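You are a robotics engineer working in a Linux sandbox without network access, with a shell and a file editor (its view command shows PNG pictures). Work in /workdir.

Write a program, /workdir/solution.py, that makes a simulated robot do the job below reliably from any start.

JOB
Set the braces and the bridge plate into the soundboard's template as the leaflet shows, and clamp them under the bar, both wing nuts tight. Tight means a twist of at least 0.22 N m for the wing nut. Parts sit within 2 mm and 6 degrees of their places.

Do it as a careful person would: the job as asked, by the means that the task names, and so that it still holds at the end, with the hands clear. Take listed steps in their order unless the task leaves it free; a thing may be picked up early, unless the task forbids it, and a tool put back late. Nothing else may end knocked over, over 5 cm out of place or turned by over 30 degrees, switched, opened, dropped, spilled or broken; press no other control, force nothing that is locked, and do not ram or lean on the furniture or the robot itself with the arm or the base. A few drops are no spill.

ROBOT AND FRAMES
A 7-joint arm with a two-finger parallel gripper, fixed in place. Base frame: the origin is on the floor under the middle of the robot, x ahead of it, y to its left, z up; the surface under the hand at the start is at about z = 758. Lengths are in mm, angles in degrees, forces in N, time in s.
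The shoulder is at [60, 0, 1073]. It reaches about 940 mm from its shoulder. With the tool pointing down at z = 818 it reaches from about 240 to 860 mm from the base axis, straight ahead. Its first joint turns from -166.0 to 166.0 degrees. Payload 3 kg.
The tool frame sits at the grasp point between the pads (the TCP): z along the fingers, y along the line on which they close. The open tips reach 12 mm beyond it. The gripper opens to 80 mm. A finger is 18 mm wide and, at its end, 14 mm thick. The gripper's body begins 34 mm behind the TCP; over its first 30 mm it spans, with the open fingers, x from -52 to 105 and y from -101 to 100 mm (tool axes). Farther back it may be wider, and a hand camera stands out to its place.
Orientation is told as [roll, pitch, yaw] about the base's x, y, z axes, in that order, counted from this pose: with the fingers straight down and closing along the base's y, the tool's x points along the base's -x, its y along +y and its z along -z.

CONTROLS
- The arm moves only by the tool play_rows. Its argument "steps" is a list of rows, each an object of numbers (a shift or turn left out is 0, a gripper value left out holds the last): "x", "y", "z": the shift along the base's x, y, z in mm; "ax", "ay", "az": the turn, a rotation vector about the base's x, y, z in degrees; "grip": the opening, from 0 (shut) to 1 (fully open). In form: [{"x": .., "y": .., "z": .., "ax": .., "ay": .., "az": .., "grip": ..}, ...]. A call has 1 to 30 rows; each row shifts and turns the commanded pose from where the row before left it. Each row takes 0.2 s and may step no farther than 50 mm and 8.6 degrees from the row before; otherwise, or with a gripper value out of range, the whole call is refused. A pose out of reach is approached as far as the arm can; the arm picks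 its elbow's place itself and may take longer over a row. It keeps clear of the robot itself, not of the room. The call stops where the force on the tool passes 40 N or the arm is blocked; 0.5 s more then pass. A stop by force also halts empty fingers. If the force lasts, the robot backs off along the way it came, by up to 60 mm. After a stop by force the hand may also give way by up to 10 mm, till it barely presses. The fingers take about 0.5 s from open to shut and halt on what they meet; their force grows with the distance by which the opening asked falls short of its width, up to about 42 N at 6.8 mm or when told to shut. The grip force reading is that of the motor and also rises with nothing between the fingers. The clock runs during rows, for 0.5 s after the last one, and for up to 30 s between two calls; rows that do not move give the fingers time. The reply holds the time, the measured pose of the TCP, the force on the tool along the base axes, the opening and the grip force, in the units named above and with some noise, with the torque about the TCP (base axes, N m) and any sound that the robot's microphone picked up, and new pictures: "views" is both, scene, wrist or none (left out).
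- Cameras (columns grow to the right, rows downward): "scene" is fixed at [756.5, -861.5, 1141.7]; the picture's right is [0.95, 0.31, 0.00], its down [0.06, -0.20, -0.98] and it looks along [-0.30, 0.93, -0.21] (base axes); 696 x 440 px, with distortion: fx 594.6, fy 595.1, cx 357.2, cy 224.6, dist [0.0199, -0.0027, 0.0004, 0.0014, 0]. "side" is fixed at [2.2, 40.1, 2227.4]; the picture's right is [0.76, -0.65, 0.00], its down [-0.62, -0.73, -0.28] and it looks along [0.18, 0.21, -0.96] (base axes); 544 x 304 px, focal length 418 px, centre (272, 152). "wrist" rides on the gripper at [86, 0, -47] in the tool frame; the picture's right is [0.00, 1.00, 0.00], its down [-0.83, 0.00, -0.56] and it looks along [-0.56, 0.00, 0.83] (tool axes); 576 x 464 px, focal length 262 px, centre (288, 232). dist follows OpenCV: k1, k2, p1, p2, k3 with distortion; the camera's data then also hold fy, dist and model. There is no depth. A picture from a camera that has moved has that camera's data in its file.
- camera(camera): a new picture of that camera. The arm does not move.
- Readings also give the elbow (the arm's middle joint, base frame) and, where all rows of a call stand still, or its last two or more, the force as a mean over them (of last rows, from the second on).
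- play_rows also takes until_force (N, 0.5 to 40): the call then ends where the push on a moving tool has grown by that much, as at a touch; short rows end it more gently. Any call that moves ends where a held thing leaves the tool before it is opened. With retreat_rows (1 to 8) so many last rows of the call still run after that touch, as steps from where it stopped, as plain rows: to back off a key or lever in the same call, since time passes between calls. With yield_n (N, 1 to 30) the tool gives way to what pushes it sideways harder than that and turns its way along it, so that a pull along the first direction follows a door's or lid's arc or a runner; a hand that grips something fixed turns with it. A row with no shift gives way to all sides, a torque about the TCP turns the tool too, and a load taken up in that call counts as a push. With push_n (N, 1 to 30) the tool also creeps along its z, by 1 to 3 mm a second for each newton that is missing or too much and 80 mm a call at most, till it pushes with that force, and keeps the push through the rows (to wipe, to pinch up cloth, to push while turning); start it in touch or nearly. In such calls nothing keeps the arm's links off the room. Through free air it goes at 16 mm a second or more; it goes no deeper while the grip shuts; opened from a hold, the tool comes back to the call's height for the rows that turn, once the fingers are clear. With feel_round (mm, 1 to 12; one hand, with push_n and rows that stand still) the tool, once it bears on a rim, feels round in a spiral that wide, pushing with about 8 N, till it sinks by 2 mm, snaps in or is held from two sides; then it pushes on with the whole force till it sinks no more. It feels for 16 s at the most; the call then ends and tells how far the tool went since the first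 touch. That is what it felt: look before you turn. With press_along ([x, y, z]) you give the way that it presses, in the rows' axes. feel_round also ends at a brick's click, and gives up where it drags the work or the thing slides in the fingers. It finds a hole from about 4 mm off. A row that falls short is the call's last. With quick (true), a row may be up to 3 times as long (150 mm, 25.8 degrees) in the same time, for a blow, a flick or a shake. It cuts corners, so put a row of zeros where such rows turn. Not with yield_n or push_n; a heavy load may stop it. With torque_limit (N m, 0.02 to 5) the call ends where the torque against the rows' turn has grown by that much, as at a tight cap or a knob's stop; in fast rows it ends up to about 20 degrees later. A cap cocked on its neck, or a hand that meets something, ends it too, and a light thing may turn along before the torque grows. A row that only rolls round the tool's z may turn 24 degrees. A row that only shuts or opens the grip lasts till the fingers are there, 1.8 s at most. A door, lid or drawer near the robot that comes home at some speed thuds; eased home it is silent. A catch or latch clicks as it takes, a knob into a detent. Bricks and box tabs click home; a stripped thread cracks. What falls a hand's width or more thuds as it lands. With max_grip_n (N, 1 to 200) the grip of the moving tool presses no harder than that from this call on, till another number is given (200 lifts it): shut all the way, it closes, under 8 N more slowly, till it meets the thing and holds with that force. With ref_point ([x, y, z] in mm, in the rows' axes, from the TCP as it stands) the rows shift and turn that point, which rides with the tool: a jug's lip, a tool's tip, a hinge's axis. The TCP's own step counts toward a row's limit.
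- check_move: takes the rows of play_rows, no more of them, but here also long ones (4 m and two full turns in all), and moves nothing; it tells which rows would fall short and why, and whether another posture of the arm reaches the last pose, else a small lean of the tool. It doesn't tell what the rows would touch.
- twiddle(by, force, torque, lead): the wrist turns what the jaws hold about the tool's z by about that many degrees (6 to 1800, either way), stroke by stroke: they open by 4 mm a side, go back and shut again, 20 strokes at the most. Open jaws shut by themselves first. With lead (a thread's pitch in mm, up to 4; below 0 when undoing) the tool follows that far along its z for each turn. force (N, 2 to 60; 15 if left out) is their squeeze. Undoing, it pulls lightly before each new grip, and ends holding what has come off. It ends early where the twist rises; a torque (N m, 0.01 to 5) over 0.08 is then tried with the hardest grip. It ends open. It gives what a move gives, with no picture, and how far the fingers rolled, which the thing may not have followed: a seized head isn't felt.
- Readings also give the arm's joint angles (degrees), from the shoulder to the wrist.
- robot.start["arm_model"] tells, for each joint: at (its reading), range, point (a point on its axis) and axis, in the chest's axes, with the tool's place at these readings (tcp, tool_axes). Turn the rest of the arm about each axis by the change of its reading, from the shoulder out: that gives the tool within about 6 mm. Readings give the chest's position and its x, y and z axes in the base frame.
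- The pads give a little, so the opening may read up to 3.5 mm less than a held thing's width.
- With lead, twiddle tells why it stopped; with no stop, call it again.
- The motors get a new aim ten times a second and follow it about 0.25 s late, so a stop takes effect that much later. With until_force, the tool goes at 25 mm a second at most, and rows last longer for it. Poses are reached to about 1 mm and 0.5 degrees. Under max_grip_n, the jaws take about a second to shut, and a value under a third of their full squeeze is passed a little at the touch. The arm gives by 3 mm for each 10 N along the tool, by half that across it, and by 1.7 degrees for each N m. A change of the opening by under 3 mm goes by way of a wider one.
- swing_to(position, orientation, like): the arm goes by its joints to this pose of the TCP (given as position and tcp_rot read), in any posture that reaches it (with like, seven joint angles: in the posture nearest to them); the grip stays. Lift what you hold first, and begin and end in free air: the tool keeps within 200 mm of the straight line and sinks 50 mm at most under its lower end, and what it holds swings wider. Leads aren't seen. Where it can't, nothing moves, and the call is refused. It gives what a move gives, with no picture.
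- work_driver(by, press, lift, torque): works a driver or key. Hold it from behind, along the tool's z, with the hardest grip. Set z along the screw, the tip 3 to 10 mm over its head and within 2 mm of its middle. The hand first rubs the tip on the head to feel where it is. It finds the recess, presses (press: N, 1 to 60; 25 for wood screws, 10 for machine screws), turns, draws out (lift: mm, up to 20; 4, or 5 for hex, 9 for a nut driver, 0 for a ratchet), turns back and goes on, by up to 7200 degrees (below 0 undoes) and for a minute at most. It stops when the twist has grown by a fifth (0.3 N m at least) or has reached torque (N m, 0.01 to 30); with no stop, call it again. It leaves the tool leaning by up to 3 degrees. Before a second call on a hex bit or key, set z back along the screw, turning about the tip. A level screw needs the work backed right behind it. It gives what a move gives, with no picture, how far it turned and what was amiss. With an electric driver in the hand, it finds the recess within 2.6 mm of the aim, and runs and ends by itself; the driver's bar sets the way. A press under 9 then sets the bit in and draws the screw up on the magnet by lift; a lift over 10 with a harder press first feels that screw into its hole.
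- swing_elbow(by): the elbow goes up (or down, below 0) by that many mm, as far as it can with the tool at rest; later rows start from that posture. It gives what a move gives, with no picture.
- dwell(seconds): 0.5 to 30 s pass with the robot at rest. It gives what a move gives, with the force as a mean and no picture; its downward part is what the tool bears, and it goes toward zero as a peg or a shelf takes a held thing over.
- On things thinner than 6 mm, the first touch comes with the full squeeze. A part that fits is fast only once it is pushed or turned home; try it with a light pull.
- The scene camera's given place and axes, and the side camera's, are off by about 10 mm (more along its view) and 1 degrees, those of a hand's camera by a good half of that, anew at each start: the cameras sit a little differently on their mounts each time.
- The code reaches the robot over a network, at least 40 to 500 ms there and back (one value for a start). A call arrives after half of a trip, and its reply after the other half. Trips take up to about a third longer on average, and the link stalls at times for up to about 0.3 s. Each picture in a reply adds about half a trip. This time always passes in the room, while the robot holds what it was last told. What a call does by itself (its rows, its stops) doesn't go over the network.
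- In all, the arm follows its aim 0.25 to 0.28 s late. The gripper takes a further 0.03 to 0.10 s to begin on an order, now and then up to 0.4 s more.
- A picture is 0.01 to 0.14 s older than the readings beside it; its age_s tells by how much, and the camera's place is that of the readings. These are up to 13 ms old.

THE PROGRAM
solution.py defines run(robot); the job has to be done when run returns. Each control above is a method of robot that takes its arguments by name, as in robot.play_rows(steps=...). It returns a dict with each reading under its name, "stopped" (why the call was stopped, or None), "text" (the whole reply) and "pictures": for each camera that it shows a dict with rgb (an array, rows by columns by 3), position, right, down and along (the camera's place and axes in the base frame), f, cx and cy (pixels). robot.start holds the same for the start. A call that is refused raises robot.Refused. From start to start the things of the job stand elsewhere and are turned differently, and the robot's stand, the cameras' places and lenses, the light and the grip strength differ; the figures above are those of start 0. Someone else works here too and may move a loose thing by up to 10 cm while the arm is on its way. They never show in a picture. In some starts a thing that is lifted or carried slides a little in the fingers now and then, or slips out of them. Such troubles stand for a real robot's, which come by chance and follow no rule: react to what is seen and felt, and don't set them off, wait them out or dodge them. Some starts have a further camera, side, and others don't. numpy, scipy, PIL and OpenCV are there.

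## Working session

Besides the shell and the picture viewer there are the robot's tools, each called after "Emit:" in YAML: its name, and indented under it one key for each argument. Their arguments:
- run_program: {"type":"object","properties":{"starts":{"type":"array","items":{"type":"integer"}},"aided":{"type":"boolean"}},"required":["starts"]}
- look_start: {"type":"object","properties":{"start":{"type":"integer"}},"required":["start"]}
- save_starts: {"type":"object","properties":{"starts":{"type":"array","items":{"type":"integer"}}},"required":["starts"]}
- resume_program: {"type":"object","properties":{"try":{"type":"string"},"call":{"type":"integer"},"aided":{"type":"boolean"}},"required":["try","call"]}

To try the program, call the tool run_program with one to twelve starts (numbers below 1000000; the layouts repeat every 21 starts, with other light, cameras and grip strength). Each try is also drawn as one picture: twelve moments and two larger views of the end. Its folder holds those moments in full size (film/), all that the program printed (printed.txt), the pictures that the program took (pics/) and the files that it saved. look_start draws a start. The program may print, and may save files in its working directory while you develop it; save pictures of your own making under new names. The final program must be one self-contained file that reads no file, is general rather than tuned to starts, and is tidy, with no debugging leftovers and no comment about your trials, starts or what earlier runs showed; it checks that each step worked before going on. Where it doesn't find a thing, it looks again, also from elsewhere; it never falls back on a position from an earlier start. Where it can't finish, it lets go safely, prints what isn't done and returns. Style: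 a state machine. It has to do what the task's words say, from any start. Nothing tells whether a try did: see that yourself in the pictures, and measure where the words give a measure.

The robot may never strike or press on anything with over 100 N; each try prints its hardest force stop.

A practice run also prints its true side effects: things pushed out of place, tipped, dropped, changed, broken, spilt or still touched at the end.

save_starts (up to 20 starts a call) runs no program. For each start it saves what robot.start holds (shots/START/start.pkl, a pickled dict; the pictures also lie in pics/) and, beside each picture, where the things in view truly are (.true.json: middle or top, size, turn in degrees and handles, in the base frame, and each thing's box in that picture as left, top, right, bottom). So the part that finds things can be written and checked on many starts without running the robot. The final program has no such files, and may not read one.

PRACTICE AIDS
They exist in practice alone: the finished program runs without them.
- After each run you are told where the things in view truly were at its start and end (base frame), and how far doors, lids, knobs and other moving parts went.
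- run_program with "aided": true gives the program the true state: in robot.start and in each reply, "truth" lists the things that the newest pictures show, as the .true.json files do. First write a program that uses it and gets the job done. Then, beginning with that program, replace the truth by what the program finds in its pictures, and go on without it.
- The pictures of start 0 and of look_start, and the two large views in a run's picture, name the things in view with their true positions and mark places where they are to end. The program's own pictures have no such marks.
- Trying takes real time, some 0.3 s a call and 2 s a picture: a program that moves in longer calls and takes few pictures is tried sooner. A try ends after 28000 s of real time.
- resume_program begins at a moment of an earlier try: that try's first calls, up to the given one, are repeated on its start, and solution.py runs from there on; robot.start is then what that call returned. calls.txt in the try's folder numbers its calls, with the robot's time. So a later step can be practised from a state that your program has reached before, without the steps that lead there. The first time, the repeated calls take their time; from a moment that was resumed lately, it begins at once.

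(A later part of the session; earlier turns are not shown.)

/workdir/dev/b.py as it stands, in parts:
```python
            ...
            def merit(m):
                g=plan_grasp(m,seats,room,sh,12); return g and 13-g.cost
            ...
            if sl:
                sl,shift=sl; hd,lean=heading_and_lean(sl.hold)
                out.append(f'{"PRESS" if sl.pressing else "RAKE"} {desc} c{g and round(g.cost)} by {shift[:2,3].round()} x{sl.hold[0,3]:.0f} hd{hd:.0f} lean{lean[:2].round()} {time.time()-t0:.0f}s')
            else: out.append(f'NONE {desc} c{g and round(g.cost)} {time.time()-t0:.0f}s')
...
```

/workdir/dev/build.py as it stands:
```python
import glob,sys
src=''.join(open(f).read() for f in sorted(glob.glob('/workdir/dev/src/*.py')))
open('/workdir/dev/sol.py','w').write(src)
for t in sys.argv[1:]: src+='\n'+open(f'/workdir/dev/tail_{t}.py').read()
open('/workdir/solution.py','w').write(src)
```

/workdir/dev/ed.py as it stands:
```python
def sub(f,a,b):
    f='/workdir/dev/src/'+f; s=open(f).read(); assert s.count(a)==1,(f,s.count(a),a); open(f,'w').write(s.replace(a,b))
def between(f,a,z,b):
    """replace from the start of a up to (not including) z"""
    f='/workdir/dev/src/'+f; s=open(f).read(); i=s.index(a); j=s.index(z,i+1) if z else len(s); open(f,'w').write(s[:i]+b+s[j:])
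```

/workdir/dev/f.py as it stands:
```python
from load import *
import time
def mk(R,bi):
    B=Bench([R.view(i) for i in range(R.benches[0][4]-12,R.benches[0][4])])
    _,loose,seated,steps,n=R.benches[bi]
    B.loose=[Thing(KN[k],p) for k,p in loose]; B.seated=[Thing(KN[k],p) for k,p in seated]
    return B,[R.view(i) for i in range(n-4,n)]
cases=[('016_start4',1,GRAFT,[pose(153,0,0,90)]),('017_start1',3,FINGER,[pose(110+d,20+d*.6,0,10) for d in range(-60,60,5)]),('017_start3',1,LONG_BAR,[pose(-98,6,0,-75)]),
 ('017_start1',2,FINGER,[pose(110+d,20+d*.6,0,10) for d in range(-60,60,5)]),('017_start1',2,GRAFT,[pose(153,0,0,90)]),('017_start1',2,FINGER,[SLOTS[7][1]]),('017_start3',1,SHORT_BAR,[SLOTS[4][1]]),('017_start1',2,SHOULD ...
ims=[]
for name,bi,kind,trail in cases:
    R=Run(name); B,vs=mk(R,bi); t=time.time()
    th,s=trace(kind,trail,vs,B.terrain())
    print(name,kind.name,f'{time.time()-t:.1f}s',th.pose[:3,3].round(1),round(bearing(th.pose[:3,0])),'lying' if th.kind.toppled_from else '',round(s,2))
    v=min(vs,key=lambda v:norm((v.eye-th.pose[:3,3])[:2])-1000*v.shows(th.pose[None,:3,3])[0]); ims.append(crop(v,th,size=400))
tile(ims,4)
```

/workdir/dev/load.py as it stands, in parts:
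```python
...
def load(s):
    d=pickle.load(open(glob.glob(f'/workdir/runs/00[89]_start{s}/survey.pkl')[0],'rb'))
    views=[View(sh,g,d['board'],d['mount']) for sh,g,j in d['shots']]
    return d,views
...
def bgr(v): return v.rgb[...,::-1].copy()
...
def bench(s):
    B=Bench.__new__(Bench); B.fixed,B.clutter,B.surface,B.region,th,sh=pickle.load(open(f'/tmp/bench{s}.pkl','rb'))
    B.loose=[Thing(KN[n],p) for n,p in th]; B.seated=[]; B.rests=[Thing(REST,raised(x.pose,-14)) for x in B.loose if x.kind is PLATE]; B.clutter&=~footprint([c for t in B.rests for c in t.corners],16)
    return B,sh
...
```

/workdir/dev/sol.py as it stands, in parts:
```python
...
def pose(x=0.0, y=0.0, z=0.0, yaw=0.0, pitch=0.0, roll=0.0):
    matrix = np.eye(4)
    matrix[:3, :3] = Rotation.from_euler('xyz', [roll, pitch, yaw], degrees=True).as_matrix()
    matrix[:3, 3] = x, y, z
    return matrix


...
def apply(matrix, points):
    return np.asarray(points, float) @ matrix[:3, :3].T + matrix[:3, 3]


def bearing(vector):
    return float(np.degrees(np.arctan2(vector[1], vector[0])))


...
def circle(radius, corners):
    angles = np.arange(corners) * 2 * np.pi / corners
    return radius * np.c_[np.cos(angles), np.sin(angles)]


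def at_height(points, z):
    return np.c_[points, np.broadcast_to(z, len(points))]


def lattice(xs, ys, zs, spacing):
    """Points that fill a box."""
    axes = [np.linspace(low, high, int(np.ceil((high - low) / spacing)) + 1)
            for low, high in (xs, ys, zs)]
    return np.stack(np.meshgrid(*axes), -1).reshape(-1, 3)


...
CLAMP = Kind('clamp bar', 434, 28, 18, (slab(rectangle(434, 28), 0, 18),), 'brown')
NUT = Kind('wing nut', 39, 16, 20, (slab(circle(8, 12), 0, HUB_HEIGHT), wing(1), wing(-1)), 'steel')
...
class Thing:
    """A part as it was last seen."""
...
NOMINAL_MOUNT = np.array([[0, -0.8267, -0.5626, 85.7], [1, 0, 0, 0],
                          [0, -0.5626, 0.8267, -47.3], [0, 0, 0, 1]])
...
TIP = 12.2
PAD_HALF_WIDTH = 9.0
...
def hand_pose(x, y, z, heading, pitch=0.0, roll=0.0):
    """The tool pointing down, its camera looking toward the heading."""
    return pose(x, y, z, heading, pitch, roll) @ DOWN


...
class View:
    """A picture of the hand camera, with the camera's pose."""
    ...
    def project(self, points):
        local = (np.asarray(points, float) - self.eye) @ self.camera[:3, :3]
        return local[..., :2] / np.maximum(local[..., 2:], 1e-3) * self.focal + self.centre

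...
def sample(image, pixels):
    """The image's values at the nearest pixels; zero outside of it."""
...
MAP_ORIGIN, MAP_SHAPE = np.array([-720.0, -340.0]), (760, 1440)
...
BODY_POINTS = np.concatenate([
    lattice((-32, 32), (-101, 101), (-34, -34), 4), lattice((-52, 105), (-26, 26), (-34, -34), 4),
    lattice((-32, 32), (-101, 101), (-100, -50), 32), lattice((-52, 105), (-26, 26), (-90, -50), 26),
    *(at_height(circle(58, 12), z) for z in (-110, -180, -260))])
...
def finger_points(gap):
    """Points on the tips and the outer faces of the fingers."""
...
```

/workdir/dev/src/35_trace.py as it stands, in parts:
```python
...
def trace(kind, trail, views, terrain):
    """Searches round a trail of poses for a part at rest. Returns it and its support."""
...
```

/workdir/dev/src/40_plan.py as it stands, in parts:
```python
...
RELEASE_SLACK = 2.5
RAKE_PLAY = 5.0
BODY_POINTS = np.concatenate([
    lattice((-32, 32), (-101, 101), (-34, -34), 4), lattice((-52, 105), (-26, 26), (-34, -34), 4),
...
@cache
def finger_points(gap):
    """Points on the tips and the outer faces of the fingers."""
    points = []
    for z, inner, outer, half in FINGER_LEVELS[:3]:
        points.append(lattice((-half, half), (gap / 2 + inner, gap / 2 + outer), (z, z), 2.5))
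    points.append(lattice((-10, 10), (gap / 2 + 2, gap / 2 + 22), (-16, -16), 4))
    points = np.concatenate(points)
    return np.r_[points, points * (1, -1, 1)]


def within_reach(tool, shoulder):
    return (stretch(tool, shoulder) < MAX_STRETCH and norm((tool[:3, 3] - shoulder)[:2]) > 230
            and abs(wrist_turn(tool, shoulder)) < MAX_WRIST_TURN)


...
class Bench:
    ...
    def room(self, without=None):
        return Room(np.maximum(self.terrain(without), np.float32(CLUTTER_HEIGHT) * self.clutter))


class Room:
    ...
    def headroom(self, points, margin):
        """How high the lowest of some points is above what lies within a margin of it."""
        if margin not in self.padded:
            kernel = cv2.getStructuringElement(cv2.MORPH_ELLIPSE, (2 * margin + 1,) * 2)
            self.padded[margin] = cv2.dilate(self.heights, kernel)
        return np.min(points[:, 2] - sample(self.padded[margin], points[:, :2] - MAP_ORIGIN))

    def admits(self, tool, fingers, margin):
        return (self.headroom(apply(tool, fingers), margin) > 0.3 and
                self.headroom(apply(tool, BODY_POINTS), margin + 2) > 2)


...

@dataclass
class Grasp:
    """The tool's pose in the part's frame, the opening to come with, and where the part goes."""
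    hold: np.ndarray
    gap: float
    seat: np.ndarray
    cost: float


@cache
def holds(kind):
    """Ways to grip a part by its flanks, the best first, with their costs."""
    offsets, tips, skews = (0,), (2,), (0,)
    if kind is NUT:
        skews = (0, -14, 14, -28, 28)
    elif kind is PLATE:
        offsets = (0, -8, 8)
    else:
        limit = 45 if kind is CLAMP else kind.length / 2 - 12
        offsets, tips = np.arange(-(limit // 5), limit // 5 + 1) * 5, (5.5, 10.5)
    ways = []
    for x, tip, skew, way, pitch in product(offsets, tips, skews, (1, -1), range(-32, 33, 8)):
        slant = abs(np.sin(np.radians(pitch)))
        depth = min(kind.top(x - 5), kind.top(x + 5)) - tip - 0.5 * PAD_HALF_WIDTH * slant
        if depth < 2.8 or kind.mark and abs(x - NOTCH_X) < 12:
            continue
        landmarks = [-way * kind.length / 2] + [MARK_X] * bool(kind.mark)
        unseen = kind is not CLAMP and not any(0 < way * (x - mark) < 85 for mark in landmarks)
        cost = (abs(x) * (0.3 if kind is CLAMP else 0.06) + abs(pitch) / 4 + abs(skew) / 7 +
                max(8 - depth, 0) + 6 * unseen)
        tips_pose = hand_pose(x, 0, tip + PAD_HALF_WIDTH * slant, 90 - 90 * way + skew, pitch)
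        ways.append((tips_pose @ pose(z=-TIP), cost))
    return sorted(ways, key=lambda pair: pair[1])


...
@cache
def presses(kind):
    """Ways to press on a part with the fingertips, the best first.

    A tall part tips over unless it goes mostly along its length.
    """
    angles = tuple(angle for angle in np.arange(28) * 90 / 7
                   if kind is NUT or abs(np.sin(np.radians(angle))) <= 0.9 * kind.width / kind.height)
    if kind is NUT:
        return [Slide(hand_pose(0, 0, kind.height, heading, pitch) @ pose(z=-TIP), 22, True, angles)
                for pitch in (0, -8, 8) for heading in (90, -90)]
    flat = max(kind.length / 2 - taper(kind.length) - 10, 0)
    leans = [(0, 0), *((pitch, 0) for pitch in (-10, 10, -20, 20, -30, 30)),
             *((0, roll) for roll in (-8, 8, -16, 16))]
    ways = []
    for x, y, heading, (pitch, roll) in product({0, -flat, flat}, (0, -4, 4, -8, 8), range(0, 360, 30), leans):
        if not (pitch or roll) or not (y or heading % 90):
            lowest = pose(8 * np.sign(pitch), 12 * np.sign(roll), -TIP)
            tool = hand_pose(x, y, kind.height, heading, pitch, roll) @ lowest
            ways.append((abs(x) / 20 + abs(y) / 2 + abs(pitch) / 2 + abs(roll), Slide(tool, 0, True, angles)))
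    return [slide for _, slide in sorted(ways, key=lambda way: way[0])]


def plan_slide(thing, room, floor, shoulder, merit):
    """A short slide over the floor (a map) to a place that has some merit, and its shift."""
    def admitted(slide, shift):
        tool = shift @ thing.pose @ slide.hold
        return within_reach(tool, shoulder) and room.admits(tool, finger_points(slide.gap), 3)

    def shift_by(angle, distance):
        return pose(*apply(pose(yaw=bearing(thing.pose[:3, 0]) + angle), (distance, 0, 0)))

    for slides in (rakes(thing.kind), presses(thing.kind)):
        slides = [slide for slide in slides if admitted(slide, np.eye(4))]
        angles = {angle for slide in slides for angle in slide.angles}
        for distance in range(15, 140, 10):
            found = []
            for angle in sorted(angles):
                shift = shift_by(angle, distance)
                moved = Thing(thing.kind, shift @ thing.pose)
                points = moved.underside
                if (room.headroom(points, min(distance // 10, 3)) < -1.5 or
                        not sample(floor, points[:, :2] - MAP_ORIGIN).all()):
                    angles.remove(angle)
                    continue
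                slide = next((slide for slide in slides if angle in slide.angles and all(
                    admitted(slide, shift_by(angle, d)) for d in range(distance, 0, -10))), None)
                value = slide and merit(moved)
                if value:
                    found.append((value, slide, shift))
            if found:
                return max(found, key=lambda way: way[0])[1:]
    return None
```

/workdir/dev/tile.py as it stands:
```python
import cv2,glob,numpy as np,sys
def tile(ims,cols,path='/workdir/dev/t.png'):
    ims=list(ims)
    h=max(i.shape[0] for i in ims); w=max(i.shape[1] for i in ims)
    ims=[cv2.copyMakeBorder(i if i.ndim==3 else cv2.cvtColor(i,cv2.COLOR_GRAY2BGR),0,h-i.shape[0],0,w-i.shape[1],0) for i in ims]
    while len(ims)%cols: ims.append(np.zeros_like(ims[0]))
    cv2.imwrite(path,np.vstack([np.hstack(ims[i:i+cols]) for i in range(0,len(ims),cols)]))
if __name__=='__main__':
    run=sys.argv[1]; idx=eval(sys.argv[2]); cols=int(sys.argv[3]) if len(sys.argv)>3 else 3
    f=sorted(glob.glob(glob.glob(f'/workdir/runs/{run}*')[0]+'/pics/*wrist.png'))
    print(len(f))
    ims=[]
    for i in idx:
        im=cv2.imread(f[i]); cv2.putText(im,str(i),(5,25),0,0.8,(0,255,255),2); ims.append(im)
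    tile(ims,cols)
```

Emit:
run_program:
  starts: [0]

```text
start 0: the program ran to its end; ended at 20 s after 8 calls; force stops 0; side effects: none; picture: runs/018_start0/film.png
truly, at the start (base frame, mm): red-marked cross brace middle [50.0, 692.0, 748.0], turned 46.0 degrees; blue-marked cross brace middle [96.0, 667.0, 748.0], turned 44.0 degrees; wide shoulder brace middle [-124.0, 664.0, 748.0], turned 97.0 degrees; long tone bar middle [70.0, 820.0, 748.0], turned 24.0 degrees; short tone bar middle [456.0, 236.0, 748.0], turned 22.0 degrees; finger brace middle [688.0, 307.0, 746.0], turned -51.0 degrees; finger brace middle [491.0, 25.0, 746.0], turned 92.0 degrees; finger brace middle [309.0, 169.0, 746.0], turned -50.0 degrees; finger brace middle [472.0, 167.0, 746.0], turned 54.0 degrees; flat neck graft middle [647.0, 97.0, 744.0], turned -51.0 degrees; bridge plate middle [565.0, 300.0, 756.0], turned 66.0 degrees; clamp bar middle [80.0, 389.0, 749.0], turned -49.0 degrees; wing nut middle [434.0, 92.0, 750.0], turned 133.0 degrees; wing nut middle [668.0, 483.0, 750.0], turned 128.0 degrees
truly, at the end (base frame, mm): red-marked cross brace middle [50.0, 692.0, 748.0], turned 46.0 degrees; blue-marked cross brace middle [96.0, 667.0, 748.0], turned 44.0 degrees; wide shoulder brace middle [-124.0, 664.0, 748.0], turned 97.0 degrees; long tone bar middle [70.0, 820.0, 748.0], turned 24.0 degrees; short tone bar middle [456.0, 236.0, 748.0], turned 22.0 degrees; finger brace middle [688.0, 307.0, 746.0], turned -51.0 degrees; finger brace middle [491.0, 25.0, 746.0], turned 92.0 degrees; finger brace middle [309.0, 169.0, 746.0], turned -50.0 degrees; finger brace middle [472.0, 167.0, 746.0], turned 54.0 degrees; flat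 neck graft middle [647.0, 97.0, 744.0], turned -51.0 degrees; bridge plate middle [565.0, 300.0, 756.0], turned 66.0 degrees; clamp bar middle [80.0, 389.0, 749.0], turned -49.0 degrees; wing nut middle [434.0, 92.0, 750.0], turned 133.0 degrees; wing nut middle [668.0, 483.0, 750.0], turned 128.0 degrees
[ 627.80205325 -461.53176177 1112.89887197] [ 627.973 -461.127 1111.7  ] [-16.7, 41.3, -38.7, 59.3, 24.5, 86.6, -66.9]
[ 627.90205325 -461.23176177 1112.99887197] [ 627.973 -461.127 1111.7  ] [-11.2, 45.3, -50.7, 58.6, 33.6, 89.0, 19.7]
[ 628.00205325 -461.33176177 1112.69887197] [ 627.973 -461.127 1111.7  ] [-7.4, 50.0, -61.5, 57.7, 42.3, 92.0, 106.8]
```

```bash
cd /workdir; cat > dev/i.py <<'E'
from load import *
out=pickle.load(open('runs/018_start0/hand.pkl','rb')); ims=[]
for shot,tool in out:
    v=View(shot,80,np.eye(4),NOMINAL_MOUNT); Z=2
    im=cv2.resize(bgr(v),None,fx=Z,fy=Z,interpolation=cv2.INTER_CUBIC)
    for p in apply(tool,np.r_[BODY_POINTS[::7],finger_points(80)[::9]]): cv2.circle(im,tuple(((v.project(p)+.5)*Z).astype(int).tolist()),1,(0,0,255),-1)
    ims.append(im[:640,380:1080])
tile(ims,3)
E
python3 dev/i.py
```

```text
(no output)
```

View /workdir/dev/t.png

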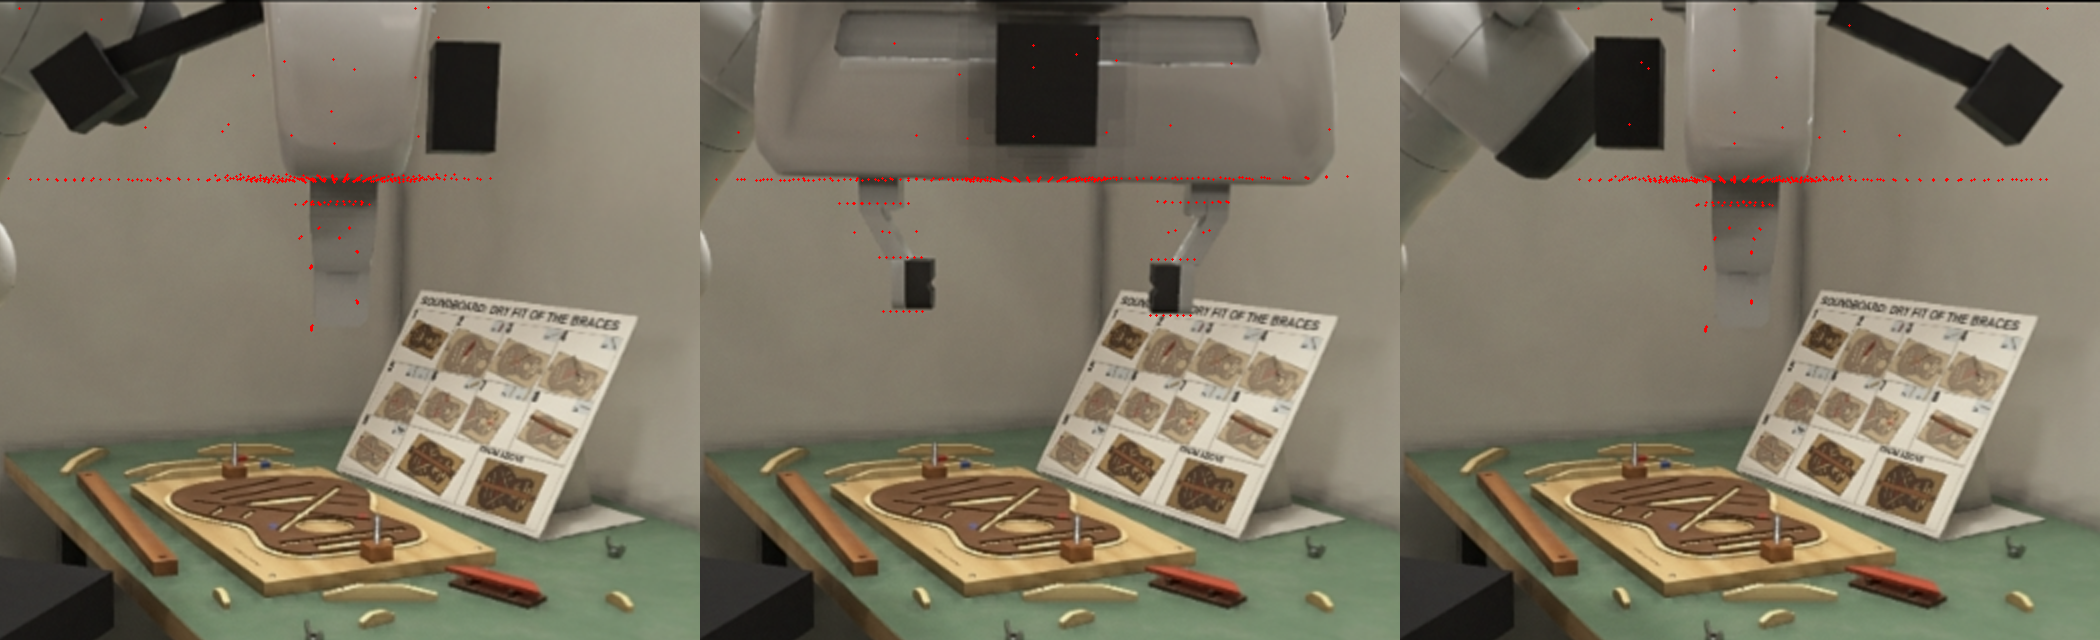

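```bash
cd /workdir; python3 - <<'E'
import sys; sys.path.insert(0,'dev')
from ed import *
between('40_plan.py',"BODY_POINTS = ","\n\n@cache\ndef finger_points",'''# The gripper's body, the box on its one side, the camera on its other, and the wrist.
BODY_POINTS = np.concatenate([
    *(lattice((-x, x), (-y, y), (z, z), 8)
      for x, y, z in ((19, 96, -34), (23, 102, -43), (27, 102, -65), (32, 102, -100))),
    lattice((-53, -28), (-19, 19), (-84, -43), 9),
    *(lattice((x, x), (-19, 19), (z, z), 8) for x, z in (
        (40, -78), (55, -70), (68, -60), (78, -53), (88, -46), (98, -56), (108, -68), (92, -86))),
    *(at_height(circle(58, 12), z) for z in (-110, -180, -260))])
''')
between('40_plan.py',"@dataclass\nclass Slide","@cache\ndef presses",'''@dataclass
class Slide:
    """A way to slide a part: the fingers press on its top, or they rake it along from one side.

    It holds the tool's first pose and the directions to go in, both in the part's frame. A rake
    goes some way (the play) before the part has turned to it (by the skew) and moves along.
    """
    hold: np.ndarray
    gap: float
    angles: tuple
    play: float = 0.0
    skew: float = 0.0


@cache
def rakes(kind):
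    """Ways to push low on a part's flank with the sides of both fingers, the best first."""
    gap = float(np.clip(kind.length - 46, 4, 70))
    ways = []
    for x, side, skew, way, lean in product(
            (0, -gap / 3, gap / 3), (90, -90), (0, -12, 12, -24, 24), (1, -1), range(0, 33, 8)):
        play = 5 + (gap / 2 + 14 + abs(x)) * abs(np.tan(np.radians(skew)))
        behind = kind.width / 2 + play + (kind.height - 2) * np.tan(np.radians(lean))
        tool = (pose(yaw=skew) @ pose(x, yaw=side) @ hand_pose(-behind, 0, 2.5, 90 - 90 * way, way * lean) @
                pose(way * PAD_HALF_WIDTH, 0, -TIP))
        ways.append((abs(x) / 4 + lean + abs(skew), Slide(tool, gap, (side + skew,), play, skew)))
    return [slide for _, slide in sorted(ways, key=lambda way: way[0])]


''')
sub('40_plan.py',"pose(z=-TIP), 22, True, angles)","pose(z=-TIP), 22, angles)")
sub('40_plan.py',"Slide(tool, 0, True, angles)","Slide(tool, 0, angles)")
sub('40_plan.py',"if not (pitch or roll) or not (y or heading % 90):","if not (y and (pitch or roll)):")
between('40_plan.py',"def plan_slide",None,'''def plan_slide(thing, room, floor, shoulder, merit):
    """A short slide over the floor (a map) to a place that has some merit, or None.

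    Returns the slide, the tool's shift and the part's new pose.
    """
    def shift(angle, distance):
        return pose(*apply(pose(yaw=bearing(thing.pose[:3, 0]) + angle), (distance, 0, 0)))

    def admitted(slide, angle=0, distance=0):
        tools = (shift(angle, d) @ thing.pose @ slide.hold for d in np.arange(distance, -10, -10).clip(0))
        return all(within_reach(tool, shoulder) and room.admits(tool, finger_points(slide.gap), 3)
                   for tool in tools)

    for slides in (rakes(thing.kind), presses(thing.kind)):
        slides = [slide for slide in slides if admitted(slide)]
        ways = {(angle, slide.skew) for slide in slides for angle in slide.angles}
        for distance in range(15, 140, 10):
            found = []
            for angle, skew in sorted(ways):
                moved = Thing(thing.kind, shift(angle, distance) @ thing.pose @ pose(yaw=skew))
                points = moved.underside
                if (room.headroom(points, min(distance // 10, 3)) < -1.5 or
                        not sample(floor, points[:, :2] - MAP_ORIGIN).all()):
                    ways.remove((angle, skew))
                    continue
                slide = next((slide for slide in slides if angle in slide.angles and
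                              admitted(slide, angle, distance + slide.play)), None)
                value = slide and merit(moved)
                if value:
                    found.append((value - abs(skew), slide, shift(angle, distance + slide.play), moved.pose))
            if found:
                return max(found, key=lambda way: way[0])[1:]
    return None


''')
sub('40_plan.py',"RAKE_PLAY = 5.0\n","")
sub('40_plan.py',"range(-32, 33, 8)):\n        slant","range(-40, 41, 8)):\n        slant")
s=open('/workdir/dev/b.py').read()
s=s.replace("sl,shift=sl;","sl,shift,_=sl;").replace('"PRESS" if sl.pressing else "RAKE"','"RAKE%d"%sl.skew if sl.play else "PRESS"')
open('/workdir/dev/b.py','w').write(s)
E
python3 dev/build.py log; python3 dev/b.py 0 1 2 3 4 5 6 7 8 9 10 > /tmp/b1.txt &  python3 dev/b.py 11 12 13 14 15 16 17 18 19 20 > /tmp/b2.txt; wait; cat /tmp/b1.txt /tmp/b2.txt
```

```text
0 4s long tone@-411,104,69 r819 c14 x-38 p16 slack6.0
1 4s PRESS finger br@241,-111,-69 r478 cNone by [ 11. -10.] x0 hd60 lean[0. 0.] 0s
2 6s PRESS red-marke@-247,16,-91 r714 c21 by [ -7. -13.] x0 hd-90 lean[0. 0.] 1s; RAKE12 finger br@203,196,53 r762 cNone by [ 21. -10.] x-4 hd102 lean[8. 2.] 0s
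3 5s RAKE0 long tone@-459,49,90 r820 cNone by [20. -0.] x-23 hd90 lean[16.  0.] 0s; PRESS flat neck@242,-96,-82 r518 cNone by [13. -8.] x9 hd60 lean[0. 0.] 1s
4 4s 
5 3s 
6 4s 
7 5s RAKE0 long tone@-487,48,68 r845 cNone by [ 56. -22.] x-23 hd90 lean[32.  0.] 0s; wing nut@334,126,10 r823 c15 x-5 p24 slack4.0
8 4s red-marke@-242,-20,-95 r623 c13 x90 p0 slack3.0; wide shou@-384,103,61 r807 c15 x-27 p8 slack6.0
9 3s finger br@191,204,52 r723 c13 x-11 p32 slack6.0; PRESS finger br@238,40,72 r591 cNone by [10. 11.] x0 hd120 lean[0. 0.] 0s
10 4s short ton@358,243,24 r850 c14 x-25 p24 slack6.0; finger br@371,180,-10 r799 c13 x-3 p16 slack6.0
11 5s RAKE-12 long tone@-483,-114,79 r714 cNone by [ 33. -14.] x30 hd78 lean[16. -3.] 1s; wing nut@350,204,126 r818 c12 x-5 p24 slack6.0
12 3s 
13 4s long tone@-471,-14,56 r780 c15 x35 p0 slack4.0; finger br@281,226,-71 r837 c15 x5 p24 slack6.0
14 5s PRESS long tone@-244,21,87 r745 c22 by [ -7. -13.] x0 hd60 lean[0. 0.] 1s; RAKE-12 flat neck@338,140,-23 r806 cNone by [-24. -34.] x23 hd-102 lean[16. -3.] 1s
15 5s RAKE12 blue-mark@-491,-38,-84 r790 cNone by [29.  9.] x6 hd-78 lean[-23.  -5.] 1s; RAKE12 long tone@-411,122,69 r832 c18 by [35. -5.] x-30 hd102 lean[31.  7.] 1s
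16 5s RAKE0 long tone@-478,62,58 r771 c25 by [ 17. -11.] x23 hd90 lean[8. 0.] 1s; finger br@245,-0,-54 r581 c16 x5 p0 slack2.0
17 3s 
18 12s PRESS long tone@-502,-31,-89 r789 cNone by [ 47. -94.] x27 hd-90 lean[0. 0.] 8s
19 5s RAKE12 finger br@374,180,-12 r843 cNone by [ -0. -64.] x-6 hd102 lean[31.  7.] 0s; RAKE0 wide shou@-484,38,57 r793 cNone by [ 25. -16.] x23 hd90 lean[16.  0.] 1s
20 6s red-marke@-464,-103,97 r820 c14 x-85 p24 slack4.0; blue-mark@-277,-11,91 r760 c12 x57 p16 slack6.0; RAKE0 short ton@307,116,17 r762 cNone by [  6. -19.] x-23 hd90 lean[0. 0.] 1s; PRESS wing nut@249,-95,68 r543 c22 by [12. -9.] x0 hd90 lean[0. 0.] 1s
```

```bash
cd /workdir
python3 - <<'E'
import sys; sys.path.insert(0,'dev')
from load import *
for s in range(21):
    B,sh=bench(s); print(s,'sh',sh[:2].round(),'nuts',[t.pose[:2,3].round().astype(int).tolist() for t in B.loose if t.kind is NUT],'clamp',[(*t.pose[:2,3].round().astype(int).tolist(),round(bearing(t.pose[:3,0]))) for t in B.loose if t.kind is CLAMP],'front',np.argmax(B.surface[:,700])+MAP_ORIGIN[1])
E
```

```text
0 sh [ 162. -482.] nuts [[362, -153], [251, 289]] clamp [(-99, -193, -4)] front -236.0
1 sh [  14. -532.] nuts [[462, 25], [456, -149]] clamp [(-46, -189, 5)] front -236.0
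2 sh [ 168. -566.] nuts [[411, -65], [501, -9]] clamp [(4, -191, 4)] front -237.0
3 sh [  63. -583.] nuts [[429, 124], [248, 183]] clamp [(-1, -201, 2)] front -237.0
4 sh [ 111. -582.] nuts [[309, 205], [239, -216]] clamp [(-18, -191, 2)] front -236.0
5 sh [ 120. -466.] nuts [[403, -217], [278, 47]] clamp [(121, -177, -5)] front -237.0
6 sh [  27. -532.] nuts [[380, 63], [273, 31]] clamp [(-159, -196, -5)] front -237.0
7 sh [  14. -632.] nuts [[251, -5], [334, 126]] clamp [(10, -175, 0)] front -238.0
8 sh [ 113. -533.] nuts [[268, -181], [456, 151]] clamp [(7, -183, 1)] front -236.0
9 sh [ -39. -482.] nuts [[452, -181], [509, -6]] clamp [(39, -184, 3)] front -237.0
10 sh [  12. -533.] nuts [[328, -127], [289, -19]] clamp [(29, -184, 1)] front -236.0
11 sh [  71. -565.] nuts [[301, -166], [350, 204]] clamp [(13, -198, -1)] front -236.0
12 sh [  64. -533.] nuts [[296, 134], [444, -184]] clamp [(31, -192, -1)] front -237.0
13 sh [  63. -582.] nuts [[475, -34], [259, -185]] clamp [(-21, -178, 0)] front -237.0
14 sh [ 112. -633.] nuts [[489, -16], [253, 55]] clamp [(-57, -195, -2)] front -236.0
15 sh [ 162. -482.] nuts [[447, 62], [525, -28]] clamp [(119, -214, -1)] front -237.0
16 sh [  12. -533.] nuts [[492, 60], [418, 133]] clamp [(3, -204, 0)] front -236.0
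17 sh [ 113. -582.] nuts [[311, -173], [328, -64]] clamp [(-3, -185, 3)] front -236.0
18 sh [ 121. -515.] nuts [[108, -199], [234, 222]] clamp [(-143, -184, 0)] front -237.0
19 sh [  12. -582.] nuts [[442, 59], [224, -176]] clamp [(-90, -197, -6)] front -237.0
20 sh [ 162. -631.] nuts [[338, -167], [249, -95]] clamp [(32, -200, 6)] front -236.0
```

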